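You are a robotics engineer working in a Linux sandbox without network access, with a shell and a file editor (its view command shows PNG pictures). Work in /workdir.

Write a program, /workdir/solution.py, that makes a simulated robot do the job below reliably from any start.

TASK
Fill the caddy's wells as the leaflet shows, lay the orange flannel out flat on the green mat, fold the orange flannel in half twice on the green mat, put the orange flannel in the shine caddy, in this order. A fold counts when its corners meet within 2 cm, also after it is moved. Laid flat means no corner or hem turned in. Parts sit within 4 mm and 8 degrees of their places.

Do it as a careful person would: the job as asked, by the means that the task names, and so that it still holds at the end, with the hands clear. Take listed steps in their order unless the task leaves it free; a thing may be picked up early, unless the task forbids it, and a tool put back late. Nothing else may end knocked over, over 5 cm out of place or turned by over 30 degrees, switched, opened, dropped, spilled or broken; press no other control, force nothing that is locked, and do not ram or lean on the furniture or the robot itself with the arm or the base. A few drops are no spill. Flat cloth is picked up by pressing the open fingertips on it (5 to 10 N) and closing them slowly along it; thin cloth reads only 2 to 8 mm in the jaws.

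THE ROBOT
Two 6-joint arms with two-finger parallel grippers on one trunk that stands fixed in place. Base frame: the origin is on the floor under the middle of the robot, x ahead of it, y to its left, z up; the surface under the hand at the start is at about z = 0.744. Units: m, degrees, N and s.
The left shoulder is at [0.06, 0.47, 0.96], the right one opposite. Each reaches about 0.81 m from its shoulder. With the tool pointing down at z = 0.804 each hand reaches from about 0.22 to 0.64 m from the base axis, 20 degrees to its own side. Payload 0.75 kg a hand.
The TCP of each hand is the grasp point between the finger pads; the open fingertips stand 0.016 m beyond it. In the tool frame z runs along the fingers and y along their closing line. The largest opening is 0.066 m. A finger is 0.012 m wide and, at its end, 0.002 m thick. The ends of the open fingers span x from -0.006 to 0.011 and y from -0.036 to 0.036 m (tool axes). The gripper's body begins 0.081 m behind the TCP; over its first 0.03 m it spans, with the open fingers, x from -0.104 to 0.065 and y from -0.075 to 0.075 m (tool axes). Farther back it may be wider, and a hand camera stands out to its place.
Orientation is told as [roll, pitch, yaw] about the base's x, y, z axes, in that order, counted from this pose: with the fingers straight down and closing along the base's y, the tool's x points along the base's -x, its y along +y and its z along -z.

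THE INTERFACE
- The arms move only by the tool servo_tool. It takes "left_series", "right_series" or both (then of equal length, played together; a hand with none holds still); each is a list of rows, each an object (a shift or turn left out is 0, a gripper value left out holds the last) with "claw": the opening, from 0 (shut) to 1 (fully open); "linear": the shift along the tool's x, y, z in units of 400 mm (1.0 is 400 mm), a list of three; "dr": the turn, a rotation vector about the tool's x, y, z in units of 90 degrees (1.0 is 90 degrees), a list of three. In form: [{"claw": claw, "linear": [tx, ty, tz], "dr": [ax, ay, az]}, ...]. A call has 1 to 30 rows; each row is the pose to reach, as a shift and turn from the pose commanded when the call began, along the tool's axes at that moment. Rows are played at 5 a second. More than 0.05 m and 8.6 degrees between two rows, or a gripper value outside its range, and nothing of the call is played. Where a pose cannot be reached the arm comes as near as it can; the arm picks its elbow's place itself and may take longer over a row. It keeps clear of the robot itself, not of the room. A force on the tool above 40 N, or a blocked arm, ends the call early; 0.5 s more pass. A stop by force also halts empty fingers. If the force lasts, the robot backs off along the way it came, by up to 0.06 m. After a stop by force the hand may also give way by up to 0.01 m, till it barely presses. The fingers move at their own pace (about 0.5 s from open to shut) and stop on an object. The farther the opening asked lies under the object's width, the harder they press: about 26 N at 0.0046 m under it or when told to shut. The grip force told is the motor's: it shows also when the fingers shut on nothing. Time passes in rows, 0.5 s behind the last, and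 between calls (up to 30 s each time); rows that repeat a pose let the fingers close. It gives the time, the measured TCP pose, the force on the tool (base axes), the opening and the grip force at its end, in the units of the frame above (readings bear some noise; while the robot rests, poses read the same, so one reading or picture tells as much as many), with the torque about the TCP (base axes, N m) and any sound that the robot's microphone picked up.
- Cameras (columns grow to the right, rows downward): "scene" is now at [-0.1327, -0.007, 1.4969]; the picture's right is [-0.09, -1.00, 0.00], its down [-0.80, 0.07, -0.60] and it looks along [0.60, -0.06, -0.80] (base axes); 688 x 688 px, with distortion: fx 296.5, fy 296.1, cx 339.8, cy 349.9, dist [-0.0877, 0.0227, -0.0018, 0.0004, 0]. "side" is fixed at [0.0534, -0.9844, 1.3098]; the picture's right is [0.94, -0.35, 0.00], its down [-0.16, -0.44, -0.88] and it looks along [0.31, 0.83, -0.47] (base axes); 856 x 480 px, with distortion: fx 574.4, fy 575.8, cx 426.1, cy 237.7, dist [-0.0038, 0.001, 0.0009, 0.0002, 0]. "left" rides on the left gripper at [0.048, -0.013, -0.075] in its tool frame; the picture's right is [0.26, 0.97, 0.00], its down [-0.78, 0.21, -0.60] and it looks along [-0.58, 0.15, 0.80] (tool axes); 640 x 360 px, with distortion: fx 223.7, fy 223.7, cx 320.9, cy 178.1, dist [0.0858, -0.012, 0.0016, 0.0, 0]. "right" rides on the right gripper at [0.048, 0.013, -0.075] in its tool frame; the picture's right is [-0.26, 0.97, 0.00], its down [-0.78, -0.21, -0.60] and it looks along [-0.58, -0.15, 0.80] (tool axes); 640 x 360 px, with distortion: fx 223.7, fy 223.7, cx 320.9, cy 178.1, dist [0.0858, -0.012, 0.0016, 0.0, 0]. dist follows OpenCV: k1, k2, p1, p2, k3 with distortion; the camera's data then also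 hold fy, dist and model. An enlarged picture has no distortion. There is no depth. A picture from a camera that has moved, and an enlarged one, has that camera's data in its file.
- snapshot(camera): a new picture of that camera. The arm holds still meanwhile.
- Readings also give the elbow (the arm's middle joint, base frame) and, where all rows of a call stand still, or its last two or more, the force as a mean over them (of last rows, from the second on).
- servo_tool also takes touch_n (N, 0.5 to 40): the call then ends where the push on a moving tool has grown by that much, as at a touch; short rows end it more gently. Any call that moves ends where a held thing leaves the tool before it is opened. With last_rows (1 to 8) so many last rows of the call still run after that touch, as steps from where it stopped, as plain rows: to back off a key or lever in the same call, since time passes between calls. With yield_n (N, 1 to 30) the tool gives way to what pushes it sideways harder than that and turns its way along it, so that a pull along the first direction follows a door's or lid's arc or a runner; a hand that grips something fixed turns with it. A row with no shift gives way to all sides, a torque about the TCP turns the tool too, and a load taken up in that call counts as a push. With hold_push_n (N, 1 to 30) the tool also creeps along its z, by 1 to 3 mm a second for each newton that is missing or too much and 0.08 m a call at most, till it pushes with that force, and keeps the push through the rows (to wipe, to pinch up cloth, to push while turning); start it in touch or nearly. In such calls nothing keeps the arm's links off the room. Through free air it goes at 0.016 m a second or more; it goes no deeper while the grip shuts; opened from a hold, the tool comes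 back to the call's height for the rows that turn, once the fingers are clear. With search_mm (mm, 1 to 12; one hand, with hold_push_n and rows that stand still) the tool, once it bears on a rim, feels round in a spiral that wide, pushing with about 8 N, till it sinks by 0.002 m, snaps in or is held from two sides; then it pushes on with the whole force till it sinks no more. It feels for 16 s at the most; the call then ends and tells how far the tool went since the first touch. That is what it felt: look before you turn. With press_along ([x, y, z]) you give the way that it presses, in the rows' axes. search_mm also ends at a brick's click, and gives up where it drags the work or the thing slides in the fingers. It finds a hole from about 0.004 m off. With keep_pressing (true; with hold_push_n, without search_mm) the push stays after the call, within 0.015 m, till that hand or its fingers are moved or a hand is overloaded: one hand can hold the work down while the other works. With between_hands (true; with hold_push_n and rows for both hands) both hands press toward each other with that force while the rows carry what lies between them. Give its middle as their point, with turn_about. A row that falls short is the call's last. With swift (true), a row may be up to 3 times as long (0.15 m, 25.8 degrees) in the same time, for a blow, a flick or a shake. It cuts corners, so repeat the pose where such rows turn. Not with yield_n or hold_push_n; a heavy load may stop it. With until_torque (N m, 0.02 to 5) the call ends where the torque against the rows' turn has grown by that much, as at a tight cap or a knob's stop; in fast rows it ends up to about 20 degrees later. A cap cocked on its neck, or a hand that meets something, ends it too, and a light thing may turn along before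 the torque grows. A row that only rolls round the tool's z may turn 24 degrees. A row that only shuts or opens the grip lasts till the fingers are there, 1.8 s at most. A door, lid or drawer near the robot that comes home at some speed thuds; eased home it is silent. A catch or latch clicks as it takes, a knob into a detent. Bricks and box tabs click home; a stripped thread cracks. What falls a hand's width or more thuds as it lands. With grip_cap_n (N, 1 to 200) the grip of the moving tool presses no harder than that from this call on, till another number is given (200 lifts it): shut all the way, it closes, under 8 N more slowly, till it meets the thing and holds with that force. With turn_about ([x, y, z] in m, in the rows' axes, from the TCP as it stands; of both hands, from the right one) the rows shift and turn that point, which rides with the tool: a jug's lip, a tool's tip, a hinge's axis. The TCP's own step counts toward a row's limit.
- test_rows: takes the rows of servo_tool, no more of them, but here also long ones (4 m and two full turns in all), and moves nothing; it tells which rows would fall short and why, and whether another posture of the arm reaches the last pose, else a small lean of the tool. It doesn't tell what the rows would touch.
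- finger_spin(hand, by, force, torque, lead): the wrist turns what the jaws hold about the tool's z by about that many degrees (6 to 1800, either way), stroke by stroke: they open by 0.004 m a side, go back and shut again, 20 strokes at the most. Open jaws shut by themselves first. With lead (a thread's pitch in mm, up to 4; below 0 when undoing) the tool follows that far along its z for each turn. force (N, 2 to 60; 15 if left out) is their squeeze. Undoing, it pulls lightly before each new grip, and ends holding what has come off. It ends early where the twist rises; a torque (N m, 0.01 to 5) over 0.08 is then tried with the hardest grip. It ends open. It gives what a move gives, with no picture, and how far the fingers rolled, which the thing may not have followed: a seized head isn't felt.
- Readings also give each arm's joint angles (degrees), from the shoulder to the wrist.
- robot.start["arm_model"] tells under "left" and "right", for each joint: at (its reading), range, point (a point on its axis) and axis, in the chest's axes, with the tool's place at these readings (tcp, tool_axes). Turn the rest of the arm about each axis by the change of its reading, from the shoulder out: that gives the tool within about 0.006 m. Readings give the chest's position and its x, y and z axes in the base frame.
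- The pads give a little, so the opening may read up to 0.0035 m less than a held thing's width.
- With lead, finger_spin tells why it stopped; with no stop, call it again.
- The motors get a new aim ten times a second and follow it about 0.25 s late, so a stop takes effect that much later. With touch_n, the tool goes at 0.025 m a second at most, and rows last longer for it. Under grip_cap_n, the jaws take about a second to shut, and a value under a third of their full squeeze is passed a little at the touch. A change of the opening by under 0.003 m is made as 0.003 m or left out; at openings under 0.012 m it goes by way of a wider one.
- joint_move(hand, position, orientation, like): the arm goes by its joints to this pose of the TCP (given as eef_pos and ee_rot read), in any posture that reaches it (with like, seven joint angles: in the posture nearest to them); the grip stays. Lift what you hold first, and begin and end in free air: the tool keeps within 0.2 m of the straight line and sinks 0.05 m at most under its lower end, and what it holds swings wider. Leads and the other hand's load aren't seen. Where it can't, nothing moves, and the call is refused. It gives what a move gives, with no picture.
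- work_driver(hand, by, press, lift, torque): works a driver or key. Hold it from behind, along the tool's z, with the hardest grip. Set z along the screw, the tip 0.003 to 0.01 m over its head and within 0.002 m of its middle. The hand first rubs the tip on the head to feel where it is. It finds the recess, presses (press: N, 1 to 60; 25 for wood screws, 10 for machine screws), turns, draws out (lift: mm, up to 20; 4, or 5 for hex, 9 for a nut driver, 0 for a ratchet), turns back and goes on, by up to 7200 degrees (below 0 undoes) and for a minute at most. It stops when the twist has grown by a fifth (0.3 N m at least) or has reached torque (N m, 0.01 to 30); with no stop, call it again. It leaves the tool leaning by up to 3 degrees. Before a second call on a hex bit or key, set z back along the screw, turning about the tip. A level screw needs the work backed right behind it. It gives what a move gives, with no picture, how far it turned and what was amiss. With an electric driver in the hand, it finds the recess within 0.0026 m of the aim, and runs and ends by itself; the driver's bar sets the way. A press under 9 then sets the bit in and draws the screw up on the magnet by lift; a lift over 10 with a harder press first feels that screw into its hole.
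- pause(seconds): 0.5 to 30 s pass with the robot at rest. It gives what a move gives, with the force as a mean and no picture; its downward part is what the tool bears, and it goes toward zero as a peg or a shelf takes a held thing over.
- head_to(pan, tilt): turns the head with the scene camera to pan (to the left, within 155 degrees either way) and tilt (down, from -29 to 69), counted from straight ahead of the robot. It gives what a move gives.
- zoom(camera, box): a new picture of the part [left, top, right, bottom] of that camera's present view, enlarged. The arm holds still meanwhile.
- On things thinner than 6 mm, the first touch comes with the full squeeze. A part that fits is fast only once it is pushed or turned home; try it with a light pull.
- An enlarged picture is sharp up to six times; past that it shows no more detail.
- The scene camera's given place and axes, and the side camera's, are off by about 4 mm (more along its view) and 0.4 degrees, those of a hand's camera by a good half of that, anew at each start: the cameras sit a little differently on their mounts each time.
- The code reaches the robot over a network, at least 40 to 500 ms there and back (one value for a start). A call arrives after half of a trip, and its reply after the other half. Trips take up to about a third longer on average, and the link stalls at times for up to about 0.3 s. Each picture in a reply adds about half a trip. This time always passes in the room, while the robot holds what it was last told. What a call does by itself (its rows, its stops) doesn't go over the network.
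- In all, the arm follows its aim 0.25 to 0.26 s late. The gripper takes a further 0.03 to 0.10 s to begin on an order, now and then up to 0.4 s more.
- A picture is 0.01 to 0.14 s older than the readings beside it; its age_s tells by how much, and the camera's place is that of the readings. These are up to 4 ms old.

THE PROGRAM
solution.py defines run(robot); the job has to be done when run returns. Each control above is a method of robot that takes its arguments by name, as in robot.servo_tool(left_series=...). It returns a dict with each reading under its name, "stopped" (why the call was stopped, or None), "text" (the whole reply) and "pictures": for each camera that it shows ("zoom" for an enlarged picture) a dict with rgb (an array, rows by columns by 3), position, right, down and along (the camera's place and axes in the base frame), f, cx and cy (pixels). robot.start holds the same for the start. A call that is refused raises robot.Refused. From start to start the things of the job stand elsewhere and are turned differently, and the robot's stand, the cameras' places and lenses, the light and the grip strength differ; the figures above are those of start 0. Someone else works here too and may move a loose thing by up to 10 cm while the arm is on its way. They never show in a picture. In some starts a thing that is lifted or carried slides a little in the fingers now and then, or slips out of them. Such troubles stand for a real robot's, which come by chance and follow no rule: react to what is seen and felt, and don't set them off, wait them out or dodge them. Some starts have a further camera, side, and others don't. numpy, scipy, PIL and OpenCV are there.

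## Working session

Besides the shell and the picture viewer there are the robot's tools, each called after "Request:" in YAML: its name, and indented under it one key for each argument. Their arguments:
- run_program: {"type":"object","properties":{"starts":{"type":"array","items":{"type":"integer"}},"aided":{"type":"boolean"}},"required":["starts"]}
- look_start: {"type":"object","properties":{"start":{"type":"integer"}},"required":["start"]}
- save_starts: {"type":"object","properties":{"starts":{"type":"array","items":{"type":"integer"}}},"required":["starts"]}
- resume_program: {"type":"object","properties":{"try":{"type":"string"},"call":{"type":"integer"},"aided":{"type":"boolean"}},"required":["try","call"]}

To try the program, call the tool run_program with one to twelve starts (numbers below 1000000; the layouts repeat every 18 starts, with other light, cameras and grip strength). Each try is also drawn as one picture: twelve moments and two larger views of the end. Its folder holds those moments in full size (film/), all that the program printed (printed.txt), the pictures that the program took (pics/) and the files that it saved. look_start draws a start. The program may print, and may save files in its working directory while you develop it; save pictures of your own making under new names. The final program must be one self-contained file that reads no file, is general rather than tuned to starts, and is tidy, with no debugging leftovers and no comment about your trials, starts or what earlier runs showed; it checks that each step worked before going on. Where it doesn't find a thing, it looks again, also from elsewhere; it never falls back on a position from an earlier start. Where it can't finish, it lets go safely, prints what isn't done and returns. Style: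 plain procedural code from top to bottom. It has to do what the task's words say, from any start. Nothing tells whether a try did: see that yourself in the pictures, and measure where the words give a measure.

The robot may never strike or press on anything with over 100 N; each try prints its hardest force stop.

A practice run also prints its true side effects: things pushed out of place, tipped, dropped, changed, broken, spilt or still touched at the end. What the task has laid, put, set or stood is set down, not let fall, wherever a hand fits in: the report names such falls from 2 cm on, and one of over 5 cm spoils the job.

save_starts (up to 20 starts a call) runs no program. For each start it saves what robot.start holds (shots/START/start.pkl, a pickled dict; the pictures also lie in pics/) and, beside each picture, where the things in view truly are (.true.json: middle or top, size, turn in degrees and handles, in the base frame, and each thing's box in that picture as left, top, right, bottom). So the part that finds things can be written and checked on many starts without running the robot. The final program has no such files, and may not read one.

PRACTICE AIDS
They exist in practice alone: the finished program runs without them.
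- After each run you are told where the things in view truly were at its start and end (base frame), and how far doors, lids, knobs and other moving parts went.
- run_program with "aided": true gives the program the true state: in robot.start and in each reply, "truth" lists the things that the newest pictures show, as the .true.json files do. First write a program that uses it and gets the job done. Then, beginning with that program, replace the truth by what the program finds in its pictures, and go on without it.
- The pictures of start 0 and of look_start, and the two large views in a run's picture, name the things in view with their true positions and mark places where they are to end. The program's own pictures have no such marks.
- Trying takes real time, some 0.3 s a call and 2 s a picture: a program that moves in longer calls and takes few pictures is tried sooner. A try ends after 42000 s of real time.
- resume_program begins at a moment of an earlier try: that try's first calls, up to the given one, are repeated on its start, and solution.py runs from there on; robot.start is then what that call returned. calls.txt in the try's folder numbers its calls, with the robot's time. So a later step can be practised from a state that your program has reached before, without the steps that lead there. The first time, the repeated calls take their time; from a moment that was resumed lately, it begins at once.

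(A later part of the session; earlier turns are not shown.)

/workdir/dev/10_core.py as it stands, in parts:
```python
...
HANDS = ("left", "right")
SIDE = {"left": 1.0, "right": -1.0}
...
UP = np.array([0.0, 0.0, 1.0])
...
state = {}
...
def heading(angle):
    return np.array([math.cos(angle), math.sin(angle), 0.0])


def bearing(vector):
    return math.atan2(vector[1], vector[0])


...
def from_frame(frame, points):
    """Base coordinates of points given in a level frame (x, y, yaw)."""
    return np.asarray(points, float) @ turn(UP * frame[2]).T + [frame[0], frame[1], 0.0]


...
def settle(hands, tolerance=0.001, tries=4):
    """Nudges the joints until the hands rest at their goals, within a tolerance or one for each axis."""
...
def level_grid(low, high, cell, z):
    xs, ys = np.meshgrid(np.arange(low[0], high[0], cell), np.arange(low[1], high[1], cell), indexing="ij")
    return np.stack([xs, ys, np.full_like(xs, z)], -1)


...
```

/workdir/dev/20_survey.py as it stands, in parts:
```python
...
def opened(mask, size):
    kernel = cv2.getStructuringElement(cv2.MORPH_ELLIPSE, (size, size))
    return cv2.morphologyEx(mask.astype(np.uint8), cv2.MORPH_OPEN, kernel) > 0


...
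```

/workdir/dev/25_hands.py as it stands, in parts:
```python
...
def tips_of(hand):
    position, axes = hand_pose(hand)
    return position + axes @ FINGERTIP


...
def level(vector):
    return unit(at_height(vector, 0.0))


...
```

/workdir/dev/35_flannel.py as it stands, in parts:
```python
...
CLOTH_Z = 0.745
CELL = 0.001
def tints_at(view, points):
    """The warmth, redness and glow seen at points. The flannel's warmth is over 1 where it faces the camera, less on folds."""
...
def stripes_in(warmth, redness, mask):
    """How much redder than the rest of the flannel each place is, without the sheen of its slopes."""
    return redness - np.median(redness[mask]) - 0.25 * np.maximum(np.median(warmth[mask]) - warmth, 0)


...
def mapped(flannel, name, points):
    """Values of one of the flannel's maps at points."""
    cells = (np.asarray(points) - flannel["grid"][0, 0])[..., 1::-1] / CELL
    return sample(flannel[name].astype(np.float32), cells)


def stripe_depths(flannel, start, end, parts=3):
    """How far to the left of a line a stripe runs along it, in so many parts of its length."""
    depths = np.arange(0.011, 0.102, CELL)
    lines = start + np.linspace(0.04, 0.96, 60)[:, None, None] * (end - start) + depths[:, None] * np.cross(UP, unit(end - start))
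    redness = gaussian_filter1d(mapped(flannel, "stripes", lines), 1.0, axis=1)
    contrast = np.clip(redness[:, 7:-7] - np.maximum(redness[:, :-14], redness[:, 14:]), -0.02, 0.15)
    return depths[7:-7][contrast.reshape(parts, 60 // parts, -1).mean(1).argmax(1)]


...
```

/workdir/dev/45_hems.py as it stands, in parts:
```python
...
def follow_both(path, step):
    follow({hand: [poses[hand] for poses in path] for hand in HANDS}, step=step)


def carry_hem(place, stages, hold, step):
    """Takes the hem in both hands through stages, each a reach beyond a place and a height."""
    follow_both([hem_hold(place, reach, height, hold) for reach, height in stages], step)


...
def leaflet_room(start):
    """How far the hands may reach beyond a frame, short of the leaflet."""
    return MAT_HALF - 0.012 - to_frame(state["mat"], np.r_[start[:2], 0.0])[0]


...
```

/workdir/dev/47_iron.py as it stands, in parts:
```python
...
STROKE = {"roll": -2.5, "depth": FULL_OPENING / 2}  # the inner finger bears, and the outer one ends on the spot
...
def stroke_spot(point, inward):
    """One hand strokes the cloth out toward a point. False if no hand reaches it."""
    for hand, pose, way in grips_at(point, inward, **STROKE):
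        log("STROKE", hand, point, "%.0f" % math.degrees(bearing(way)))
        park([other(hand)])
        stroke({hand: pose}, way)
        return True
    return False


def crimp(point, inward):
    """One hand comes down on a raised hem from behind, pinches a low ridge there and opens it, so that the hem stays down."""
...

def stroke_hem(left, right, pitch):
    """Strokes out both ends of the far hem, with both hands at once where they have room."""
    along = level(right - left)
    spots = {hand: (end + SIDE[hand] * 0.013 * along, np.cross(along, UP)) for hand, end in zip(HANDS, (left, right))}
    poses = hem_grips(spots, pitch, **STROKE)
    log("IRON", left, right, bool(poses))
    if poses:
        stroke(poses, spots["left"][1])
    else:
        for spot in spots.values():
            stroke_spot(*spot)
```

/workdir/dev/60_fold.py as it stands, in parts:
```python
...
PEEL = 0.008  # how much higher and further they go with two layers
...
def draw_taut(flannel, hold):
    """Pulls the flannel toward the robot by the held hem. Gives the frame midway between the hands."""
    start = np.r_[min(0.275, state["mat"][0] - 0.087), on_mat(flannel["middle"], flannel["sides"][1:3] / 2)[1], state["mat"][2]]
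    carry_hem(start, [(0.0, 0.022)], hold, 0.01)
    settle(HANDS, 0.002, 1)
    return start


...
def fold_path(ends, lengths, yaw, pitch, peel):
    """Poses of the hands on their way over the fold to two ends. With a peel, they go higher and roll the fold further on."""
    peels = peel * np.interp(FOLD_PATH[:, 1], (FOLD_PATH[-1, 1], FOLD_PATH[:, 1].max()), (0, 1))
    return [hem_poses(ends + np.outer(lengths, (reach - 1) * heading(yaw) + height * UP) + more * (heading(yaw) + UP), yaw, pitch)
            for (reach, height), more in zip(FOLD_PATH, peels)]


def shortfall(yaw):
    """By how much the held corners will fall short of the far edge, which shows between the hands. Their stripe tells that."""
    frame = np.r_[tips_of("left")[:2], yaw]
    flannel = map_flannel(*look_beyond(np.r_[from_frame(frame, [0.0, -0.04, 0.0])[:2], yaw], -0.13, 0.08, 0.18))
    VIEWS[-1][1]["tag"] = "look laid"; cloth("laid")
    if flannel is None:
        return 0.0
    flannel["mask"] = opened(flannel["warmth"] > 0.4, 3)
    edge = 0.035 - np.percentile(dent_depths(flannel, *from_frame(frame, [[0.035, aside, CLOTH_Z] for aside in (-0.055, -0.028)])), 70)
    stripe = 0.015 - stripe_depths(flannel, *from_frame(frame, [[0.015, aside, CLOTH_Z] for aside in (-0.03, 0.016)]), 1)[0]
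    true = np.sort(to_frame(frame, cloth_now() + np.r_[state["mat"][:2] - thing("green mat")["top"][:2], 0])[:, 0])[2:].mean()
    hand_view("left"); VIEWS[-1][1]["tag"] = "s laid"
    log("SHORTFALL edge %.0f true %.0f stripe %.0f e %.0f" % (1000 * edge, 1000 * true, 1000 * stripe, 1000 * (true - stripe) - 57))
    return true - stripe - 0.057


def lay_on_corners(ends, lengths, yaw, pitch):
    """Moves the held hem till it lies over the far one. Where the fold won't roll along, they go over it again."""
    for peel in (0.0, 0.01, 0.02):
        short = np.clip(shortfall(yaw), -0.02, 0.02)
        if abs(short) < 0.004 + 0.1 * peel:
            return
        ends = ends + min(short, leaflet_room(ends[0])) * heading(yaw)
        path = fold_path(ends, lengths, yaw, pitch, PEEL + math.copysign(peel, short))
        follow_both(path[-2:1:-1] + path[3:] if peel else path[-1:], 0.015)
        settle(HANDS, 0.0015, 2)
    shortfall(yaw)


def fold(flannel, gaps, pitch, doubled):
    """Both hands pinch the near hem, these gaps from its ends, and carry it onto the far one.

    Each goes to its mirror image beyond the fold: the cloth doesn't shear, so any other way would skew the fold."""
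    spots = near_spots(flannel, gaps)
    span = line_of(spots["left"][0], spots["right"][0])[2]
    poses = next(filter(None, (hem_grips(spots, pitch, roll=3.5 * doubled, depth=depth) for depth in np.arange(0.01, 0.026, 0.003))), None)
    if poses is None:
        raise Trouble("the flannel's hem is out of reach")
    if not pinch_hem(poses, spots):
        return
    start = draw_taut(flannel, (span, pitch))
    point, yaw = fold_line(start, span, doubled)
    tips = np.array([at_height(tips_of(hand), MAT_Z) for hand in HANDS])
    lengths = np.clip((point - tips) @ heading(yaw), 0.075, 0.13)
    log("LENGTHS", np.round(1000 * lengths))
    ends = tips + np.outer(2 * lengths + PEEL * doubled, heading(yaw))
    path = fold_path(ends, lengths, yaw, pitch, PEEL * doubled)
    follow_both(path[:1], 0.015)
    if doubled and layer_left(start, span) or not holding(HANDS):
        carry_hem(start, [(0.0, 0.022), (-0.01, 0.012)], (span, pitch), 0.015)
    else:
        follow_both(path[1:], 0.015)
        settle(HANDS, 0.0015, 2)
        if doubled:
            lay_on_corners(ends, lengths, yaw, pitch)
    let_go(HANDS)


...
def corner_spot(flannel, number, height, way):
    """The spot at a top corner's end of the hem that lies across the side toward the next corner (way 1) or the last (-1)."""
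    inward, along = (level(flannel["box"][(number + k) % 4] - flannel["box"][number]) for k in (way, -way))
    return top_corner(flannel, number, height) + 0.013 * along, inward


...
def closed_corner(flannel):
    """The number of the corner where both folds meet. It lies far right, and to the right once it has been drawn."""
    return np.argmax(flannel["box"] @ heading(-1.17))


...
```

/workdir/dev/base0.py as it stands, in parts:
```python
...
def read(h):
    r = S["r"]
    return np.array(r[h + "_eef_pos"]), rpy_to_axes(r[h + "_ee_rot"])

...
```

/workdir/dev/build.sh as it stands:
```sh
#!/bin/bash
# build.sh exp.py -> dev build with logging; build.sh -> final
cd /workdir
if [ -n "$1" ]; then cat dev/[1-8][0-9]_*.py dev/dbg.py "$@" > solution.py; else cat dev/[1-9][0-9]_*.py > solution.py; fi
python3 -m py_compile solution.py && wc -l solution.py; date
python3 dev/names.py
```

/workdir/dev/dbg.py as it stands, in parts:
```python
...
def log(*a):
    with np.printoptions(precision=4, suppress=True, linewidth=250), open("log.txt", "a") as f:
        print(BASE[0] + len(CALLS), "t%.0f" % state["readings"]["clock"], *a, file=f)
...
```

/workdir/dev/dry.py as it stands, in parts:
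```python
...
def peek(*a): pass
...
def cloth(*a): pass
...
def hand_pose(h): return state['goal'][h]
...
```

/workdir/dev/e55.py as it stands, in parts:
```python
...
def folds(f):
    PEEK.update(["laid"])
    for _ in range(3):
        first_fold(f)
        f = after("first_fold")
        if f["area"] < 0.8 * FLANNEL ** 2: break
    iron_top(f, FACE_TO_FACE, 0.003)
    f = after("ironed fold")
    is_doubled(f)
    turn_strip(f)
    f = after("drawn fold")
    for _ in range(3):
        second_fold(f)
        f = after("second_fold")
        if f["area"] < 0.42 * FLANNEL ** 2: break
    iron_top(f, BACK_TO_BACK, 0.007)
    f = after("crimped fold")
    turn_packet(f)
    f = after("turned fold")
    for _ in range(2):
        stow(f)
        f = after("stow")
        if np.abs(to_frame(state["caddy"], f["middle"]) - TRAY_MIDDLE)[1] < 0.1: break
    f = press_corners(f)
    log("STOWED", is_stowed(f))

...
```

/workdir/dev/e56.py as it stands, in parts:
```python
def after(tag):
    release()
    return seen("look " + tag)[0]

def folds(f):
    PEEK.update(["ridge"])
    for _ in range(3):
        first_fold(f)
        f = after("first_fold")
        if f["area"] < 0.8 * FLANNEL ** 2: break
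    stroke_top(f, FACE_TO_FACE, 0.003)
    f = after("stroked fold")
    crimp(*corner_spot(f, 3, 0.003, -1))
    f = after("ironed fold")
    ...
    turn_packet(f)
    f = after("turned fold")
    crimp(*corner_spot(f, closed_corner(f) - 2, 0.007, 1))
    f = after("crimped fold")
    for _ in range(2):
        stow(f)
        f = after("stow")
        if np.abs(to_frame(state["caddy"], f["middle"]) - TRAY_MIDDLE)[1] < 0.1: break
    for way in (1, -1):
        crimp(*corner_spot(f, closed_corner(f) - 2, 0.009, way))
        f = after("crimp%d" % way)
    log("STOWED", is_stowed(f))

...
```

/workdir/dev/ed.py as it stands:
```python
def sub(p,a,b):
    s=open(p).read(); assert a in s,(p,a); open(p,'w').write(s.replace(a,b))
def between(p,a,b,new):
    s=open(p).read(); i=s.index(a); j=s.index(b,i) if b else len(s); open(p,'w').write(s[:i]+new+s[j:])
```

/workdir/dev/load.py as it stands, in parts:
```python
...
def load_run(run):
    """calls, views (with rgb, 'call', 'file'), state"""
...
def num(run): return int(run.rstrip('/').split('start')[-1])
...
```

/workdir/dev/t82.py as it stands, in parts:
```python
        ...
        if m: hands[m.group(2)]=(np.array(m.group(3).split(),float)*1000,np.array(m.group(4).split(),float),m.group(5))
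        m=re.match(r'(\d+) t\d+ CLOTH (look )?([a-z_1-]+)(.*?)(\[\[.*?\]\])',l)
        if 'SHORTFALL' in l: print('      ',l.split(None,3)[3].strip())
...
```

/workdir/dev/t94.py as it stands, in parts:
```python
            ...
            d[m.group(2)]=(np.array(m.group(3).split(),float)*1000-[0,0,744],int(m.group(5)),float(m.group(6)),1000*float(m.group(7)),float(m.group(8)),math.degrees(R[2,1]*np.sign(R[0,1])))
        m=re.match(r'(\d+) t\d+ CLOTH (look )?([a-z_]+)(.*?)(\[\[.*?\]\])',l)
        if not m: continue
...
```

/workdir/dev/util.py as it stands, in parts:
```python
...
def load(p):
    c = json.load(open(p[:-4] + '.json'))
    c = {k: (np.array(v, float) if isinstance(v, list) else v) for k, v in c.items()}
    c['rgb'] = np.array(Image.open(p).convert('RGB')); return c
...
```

View /workdir/pics/m.png

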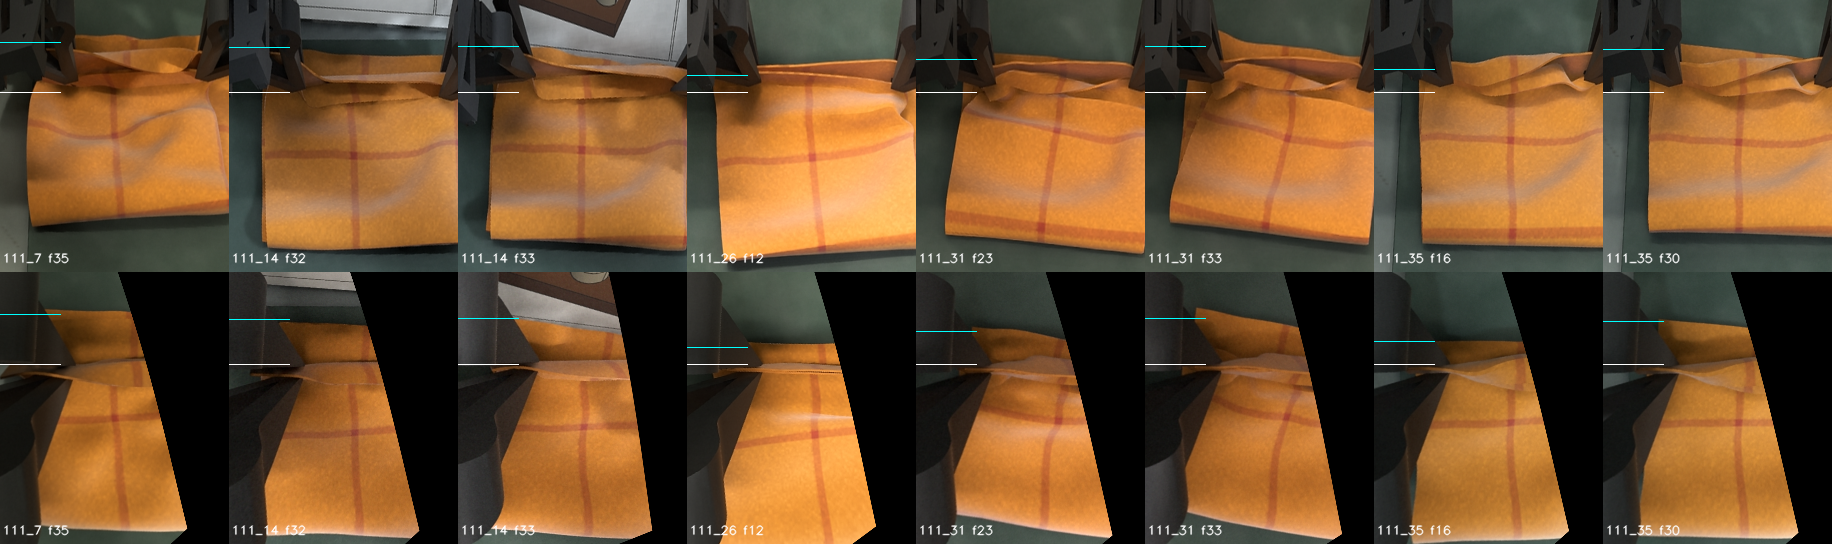

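```bash
cd /workdir && for r in runs/110_start{1,12,14,20,22,24,26,3,35,7,9} runs/111_start{7,14,26,31,35}; do echo "$r $(grep -h 'STRETCH\|SKEW\|FOLD LINE\|LENGTHS' $r/log.txt | awk '/STRETCH/{s=s" S"$4} /SKEW/{k=$4; t=s; s=""} /FOLD LINE/{f=f" | "$(NF-2)" "$NF} /LENGTHS/{f=f" "$4 $5 $6} END{print t, "->",k,f}') $(python3 dev/t82.py $r | grep ironed | sed 's/A ([^)]*)//g; s/.*ironed *//')"; done | sed 's/runs.//; s/start//'; sed -n 1,45p dev/50_flatten.py
```

```text
110_1  S16 -> 6  | -3.8 -4.0 [129.113.] | -0.3 -0.0 [112.112.] L ( 12  -5  3)   R ( -3  -1  9)  
110_12  -> -7  | 2.0 3.3 [99.105.] | -3.7 -1.2 [117.115.] L ( -4 -11 14)   R (-16 -13 22)  
110_14  S9 -> 6  | -0.6 -0.4 [109.105.] | 0.6 -0.6 [105.105.] L ( -4   5  6)   R ( -1   5 14)  
110_20  S16 -> -1  | 0.4 0.6 [112.113.] | -0.6 -1.6 [111.111.] L (  3   2  4)   R (  4   5 11)  
110_22  -> -1  | -1.7 -0.9 [118.112.] | 1.3 2.1 [106.112.] L ( -4  -3 12)   R (  9   4 11)  
110_24  -> -4  | -0.0 0.5 [107.107.] | 5.0 4.7 [103.114.] L (-16  -5 13)   R (  3   5  7)  
110_26  -> -4  | 2.7 3.5 [95.108.] | 5.0 5.2 [104.114.] L (-18  -5 15)   R ( -1   2 11)  
110_3  S19 S9 S-14 -> 16  | -0.4 -1.2 [115.113.] | -1.4 -0.9 [110.109.] L ( -2   1 21)   R ( -2   3 11)  
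110_35  S16 -> -1  | 0.4 0.4 [112.111.] | 5.4 4.6 [103.111.] L (  7   0  1)   R (  7  14  1)  
110_7  S16 -> -4  | -1.8 -1.5 [118.111.] | -1.5 -0.5 [111.109.] L ( -3  -3  9)   R (  1   1 11)  
110_9  S9 -> -1  | -0.4 -0.4 [113.110.] | -2.2 -1.7 [113.113.] L (  7  -1 13)   R ( -4   1  6)  
111_7  -> 6  | -3.8 -4.5 [127.112.] | 3.0 1.2 [101.105.] L ( -2   4 15)   R ( -2   5 10)  
111_14  S9 -> 6  | -3.6 -4.1 [126.108.] | -0.6 -1.1 [109.106.] L ( 10   0  3)   R (  6   3  2)  
111_26  -> -4  | 1.2 2.5 [101.107.] | -4.3 -2.8 [120.117.] L ( -4  -5 14)   R ( -5  -4  6)  
111_31  -> -4  | 0.3 2.1 [107.109.] | 0.3 -0.9 [113.111.] L ( -5  -6 16)   R ( -8  -8  4)  
111_35  S19 -> 3  | -2.4 -2.6 [122.112.] | 0.6 1.9 [111.114.] L ( 12  -9  3)   R (  1  -3 11)  


# ---------------------------------------------------------------- laying the flannel flat

def work_place():
    """The frame on the mat where the flannel is to lie: as near the middle between the arms as the mat allows."""
    wanted = to_frame(state["mat"], [0.425, 0.0, 0.0]) * (0.55, 1.0, 1.0)
    return np.r_[from_frame(state["mat"], np.clip(wanted, (-0.038, -0.038, 0.0), (0.042, 0.038, 0.0)))[:2], state["mat"][2]]


def landing():
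    """The frame at the middle of the flannel's near hem, when it lies at that place."""
    return np.r_[from_frame(work_place(), [-FLANNEL / 2, 0.0, 0.0])[:2], state["mat"][2]]


def lane():
    """The frame at which both hands take a hem best, clear of the caddy and of the bench's edge."""
    return np.array([landing()[0], max(landing()[1], 0.0), state["mat"][2]])


def is_open(flannel):
    """Whether the flannel lies in one layer, with nothing turned in but perhaps some hems or corners."""
    flaws = flaws_of(flannel)
    log("OPEN? %.0f" % (1000 * flannel["clearness"]), ["%.0f" % (1000 * flaw[0]) for flaw in flaws])
    return flannel["area"] > 0.82 * FLANNEL ** 2 and flannel["clearness"] > 0.0078 and all(flaw[0] < 0.07 for flaw in flaws)


def is_flat(flannel):
    return is_open(flannel) and flannel["area"] > 0.98 * FLANNEL ** 2 and all(flaw[0] < 0.005 for flaw in flaws_of(flannel))


def overhang(corners):
    return np.abs(to_frame(state["mat"], corners)[:, :2]).max() - MAT_HALF


def is_in_place(flannel):
    """Whether the open flannel lies at its place, or so near it that both hands can work on its far and its near hem."""
    square = flannel["square"]
    off = np.abs(square - corners_of(work_place(), (FLANNEL / 2, FLANNEL / 2), CLOTH_Z)).max()
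    return off < 0.008 or (off < 0.03 and overhang(square) < 0.002 and hem_grips(far_spots(*square[::3]), **CRIMP)
                           and hem_grips(near_spots(flannel, (SIDE_GAP, SIDE_GAP))))


def trail(hand):
    """Lifts the held flannel till it hangs free and trails it to the left, between the arms."""
```

```bash
cd /workdir && cat > dev/ed_tmp.py <<'E'
exec(open('dev/ed.py').read())
p='dev/60_fold.py'
between(p,'def shortfall','def fold(flannel','''def shortfall(yaw):
    """By how much the held corners will fall short of the far ones. The left hand's camera sees their stripe and that far edge."""
    grid = level_grid((-0.075, -0.05), (0.06, -0.02), CELL, CLOTH_Z)
    warmth, redness, _ = tints_at(hand_view("left"), from_frame(np.r_[tips_of("left")[:2], yaw], grid))
    VIEWS[-1][1]["tag"] = "s laid"; cloth("laid")
    reaches, is_cloth = grid[:, 0, 0], warmth > 0.5
    if is_cloth.mean() < 0.3:
        return 0.0
    edge = np.median(reaches[(opened(~is_cloth, 5) & (reaches > 0.004)[:, None] | (reaches > 0.055)[:, None]).argmax(0)])
    contrast = line_contrast(stripes_in(warmth, redness, is_cloth).T)[:, reaches[7:-7] < -0.018]
    stripe = np.median([reaches[7 + part.mean(0).argmax()] for part in np.array_split(contrast, 3)])
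    log("SHORTFALL edge %.0f stripe %.0f e %.0f" % (1000 * edge, 1000 * stripe, 1000 * (edge - stripe) - 70))
    return edge - stripe - 0.07


def lay_on_corners(ends, lengths, yaw, pitch):
    """Takes the held hem over the fold again till it lies over the far one. Just pulling it there would drag the whole flannel."""
    peel = PEEL
    for tolerance in (0.005, 0.006, 0.008):
        short = np.clip(shortfall(yaw), -0.02, np.clip(leaflet_room(ends[0]) - 0.018, 0.0, 0.015))
        if abs(short) < tolerance:
            return
        ends, peel = ends + short * heading(yaw), np.clip(peel + 1.5 * short, -0.015, 0.035)
        path = fold_path(ends, lengths, yaw, pitch, peel)
        follow_both(path[-2:1:-1] + path[3:], 0.015)
        settle(HANDS, 0.0015, 2)
    shortfall(yaw)


''')
sub(p,'2 * lengths + PEEL * doubled','2 * lengths + 0.005 * doubled')
sub(p,'''            lay_on_corners(ends, lengths, yaw, pitch)
''','''            lay_on_corners(ends, lengths, yaw, pitch)
        else:
            for hand in HANDS: hand_view(hand); VIEWS[-1][1]["tag"] = "s first " + hand
        peek(HANDS, "laid")
''')
sub(p,'carry_hem(start, [(0.0, 0.022)], hold, 0.01)','carry_hem(start, [(0.025, 0.022), (0.0, 0.022)], hold, 0.01)')
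p='dev/35_flannel.py'
sub(p,'''def stripe_depths(''','''def line_contrast(redness):
    """How far each value stands out over those seven cells to both sides of it, in rows that are cut short by as much."""
    redness = gaussian_filter1d(redness, 1.0, axis=1)
    return np.clip(redness[:, 7:-7] - np.maximum(redness[:, :-14], redness[:, 14:]), -0.02, 0.15)


def stripe_depths(''')
sub(p,'''    redness = gaussian_filter1d(mapped(flannel, "stripes", lines), 1.0, axis=1)
    contrast = np.clip(redness[:, 7:-7] - np.maximum(redness[:, :-14], redness[:, 14:]), -0.02, 0.15)
''','''    contrast = line_contrast(mapped(flannel, "stripes", lines))
''')
p='dev/47_iron.py'
sub(p,'''def stroke_hem(left, right, pitch):
    """Strokes out both ends of the far hem, with both hands at once where they have room."""
    along = level(right - left)
    spots = {hand: (end + SIDE[hand] * 0.013 * along, np.cross(along, UP)) for hand, end in zip(HANDS, (left, right))}
''','''def far_spots(left, right):
    """The spots for both hands at the very ends of a far hem."""
    along = level(right - left)
    return {hand: (end + SIDE[hand] * 0.013 * along, np.cross(along, UP)) for hand, end in zip(HANDS, (left, right))}


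def stroke_hem(left, right, pitch):
    """Strokes out both ends of the far hem, with both hands at once where they have room."""
    spots = far_spots(left, right)
''')
sub('dev/50_flatten.py','**CRIMP','**STROKE')
p='dev/e56.py'
sub(p,'''    for way in (1, -1):
        crimp(*corner_spot(f, closed_corner(f) - 2, 0.009, way))
        f = after("crimp%d" % way)
''','')
sub(p,'["ridge"]','["laid"]')
sub('dev/t82.py','([a-z_1-]+)','([a-z_]+)')
E
python3 dev/ed_tmp.py; cat > dev/_v.py <<'E'
exec(open('dev/load.py').read())
VIEWS=[[0,{}]]; cloth=lambda t:0; log=lambda *a: print(a[0][10:],end=' | ')
for run in sorted(glob.glob('runs/111_start*')):
    calls,views,st=load_run(run); state.update(st)
    for v in [v for v in views if v.get('tag','')=='s laid']:
        state['readings']=[c[2] for c in calls[:v['call']] if 'left_eef_pos' in c[2]][-1]
        hand_view=lambda r: v; print(num(run),end=' '); shortfall(bearing(-hand_pose('left')[1][:,1]))
E
python3 dev/_v.py; echo; dev/build.sh dev/_cache.py dev/e56.py; grep -h "IRON\|STROKE" runs/111_start14/log.txt | tail -2
```

```text
14 edge 30 stripe -47 e 7 | 14 edge 27 stripe -49 e 6 | 14 edge 26 stripe -43 e -1 | 14 edge 27 stripe -44 e 1 | 26 edge 16 stripe -49 e -5 | 31 edge 23 stripe -37 e -10 | 31 edge 23 stripe -36 e -11 | 31 edge 12 stripe -35 e -23 | 31 edge 32 stripe -35 e -3 | 35 edge 18 stripe -41 e -11 | 35 edge 21 stripe -40 e -9 | 35 edge 29 stripe -40 e -1 | 7 edge 39 stripe -37 e 6 | 7 edge 39 stripe -37 e 6 | 7 edge 35 stripe -37 e 2 | 
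2688 solution.py
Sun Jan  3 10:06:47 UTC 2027
UNDEFINED []
378 t585 IRON [0.515  0.1453 0.748 ] [ 0.5043 -0.122   0.748 ] True
469 t742 IRON [0.5729 0.0689 0.752 ] [ 0.5768 -0.0591  0.752 ] False
```

```bash
cd /workdir && ls dev | head -200 | tr '\n' ' ' && wc -l dev/[1-9][0-9]_*.py solution.py
```

```text
10_core.py 20_survey.py 25_hands.py 30_parts.py 35_flannel.py 40_cloth.py 45_hems.py 47_iron.py 50_flatten.py 60_fold.py 70_stow.py 80_job.py __pycache__ _cache.py _dbl12.py _flat12.py _flat3.py _laid12.py _quart12.py _slid12.py _state.py _v.py base0.py both.sh build.sh cache.py calls.py cl.sh corners.py crops.py dbg.py dry.py e1.py e10.py e11.py e12.py e13.py e14.py e15.py e16.py e17.py e18.py e19.py e2.py e20.py e21.py e22.py e23.py e24.py e25.py e26.py e27.py e28.py e29.py e3.py e30.py e31.py e32.py e33.py e34.py e35.py e4.py e40.py e41.py e42.py e43.py e44.py e45.py e46.py e47.py e48.py e49.py e5.py e50.py e51.py e52.py e53.py e54.py e55.py e56.py e6.py e7.py e8.py e9.py ed.py ed_tmp.py ex.py fl.sh fl2.sh last.sh lg.sh load.py mont.py names.py obs1.pkl old_cloth.py old_cloth17.py old_flannel.py old_flatten.py old_flatten2.py old_flatten3.py old_flatten4.py old_flatten5.py old_fold.py old_fold10.py old_fold11.py old_fold12.py old_fold13.py old_fold14.py old_fold15.py old_fold16.py old_fold17.py old_fold18.py old_fold2.py old_fold3.py old_fold4.py old_fold5.py old_fold6.py old_fold7.py old_fold8.py old_fold9.py old_hems.py old_hems15.py old_hems2.py old_parts.py old_parts2.py old_parts3.py old_stow.py old_stow_e44.py peeks.py resume.py seq.py sh.sh shape.py show.sh sim.py t1.py t10.py t11.py t12.py t13.py t14.py t15.py t16.py t17.py t18.py t19.py t2.py t20.py t21.py t22.py t23.py t24.py t25.py t26.py t27.py t28.py t29.py t3.py t30.py t31.py t32.py t33.py t34.py t4.py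 t40.py t41.py t42.py t43.py t44.py t45.py t46.py t5.py t50.py t51.py t52.py t53.py t54.py t55.py t56.py t57.py t58.py t59.py t6.py t60.py t61.py t62.py t63.py t64.py t65.py t66.py t7.py t70.py t71.py t72.py t73.py t74.py t75.py t76.py t77.py    459 dev/10_core.py
   368 dev/20_survey.py
   135 dev/25_hands.py
   502 dev/30_parts.py
   242 dev/35_flannel.py
   127 dev/40_cloth.py
   160 dev/45_hems.py
    68 dev/47_iron.py
   210 dev/50_flatten.py
   201 dev/60_fold.py
    35 dev/70_stow.py
    35 dev/80_job.py
  2688 solution.py
  5230 total
```

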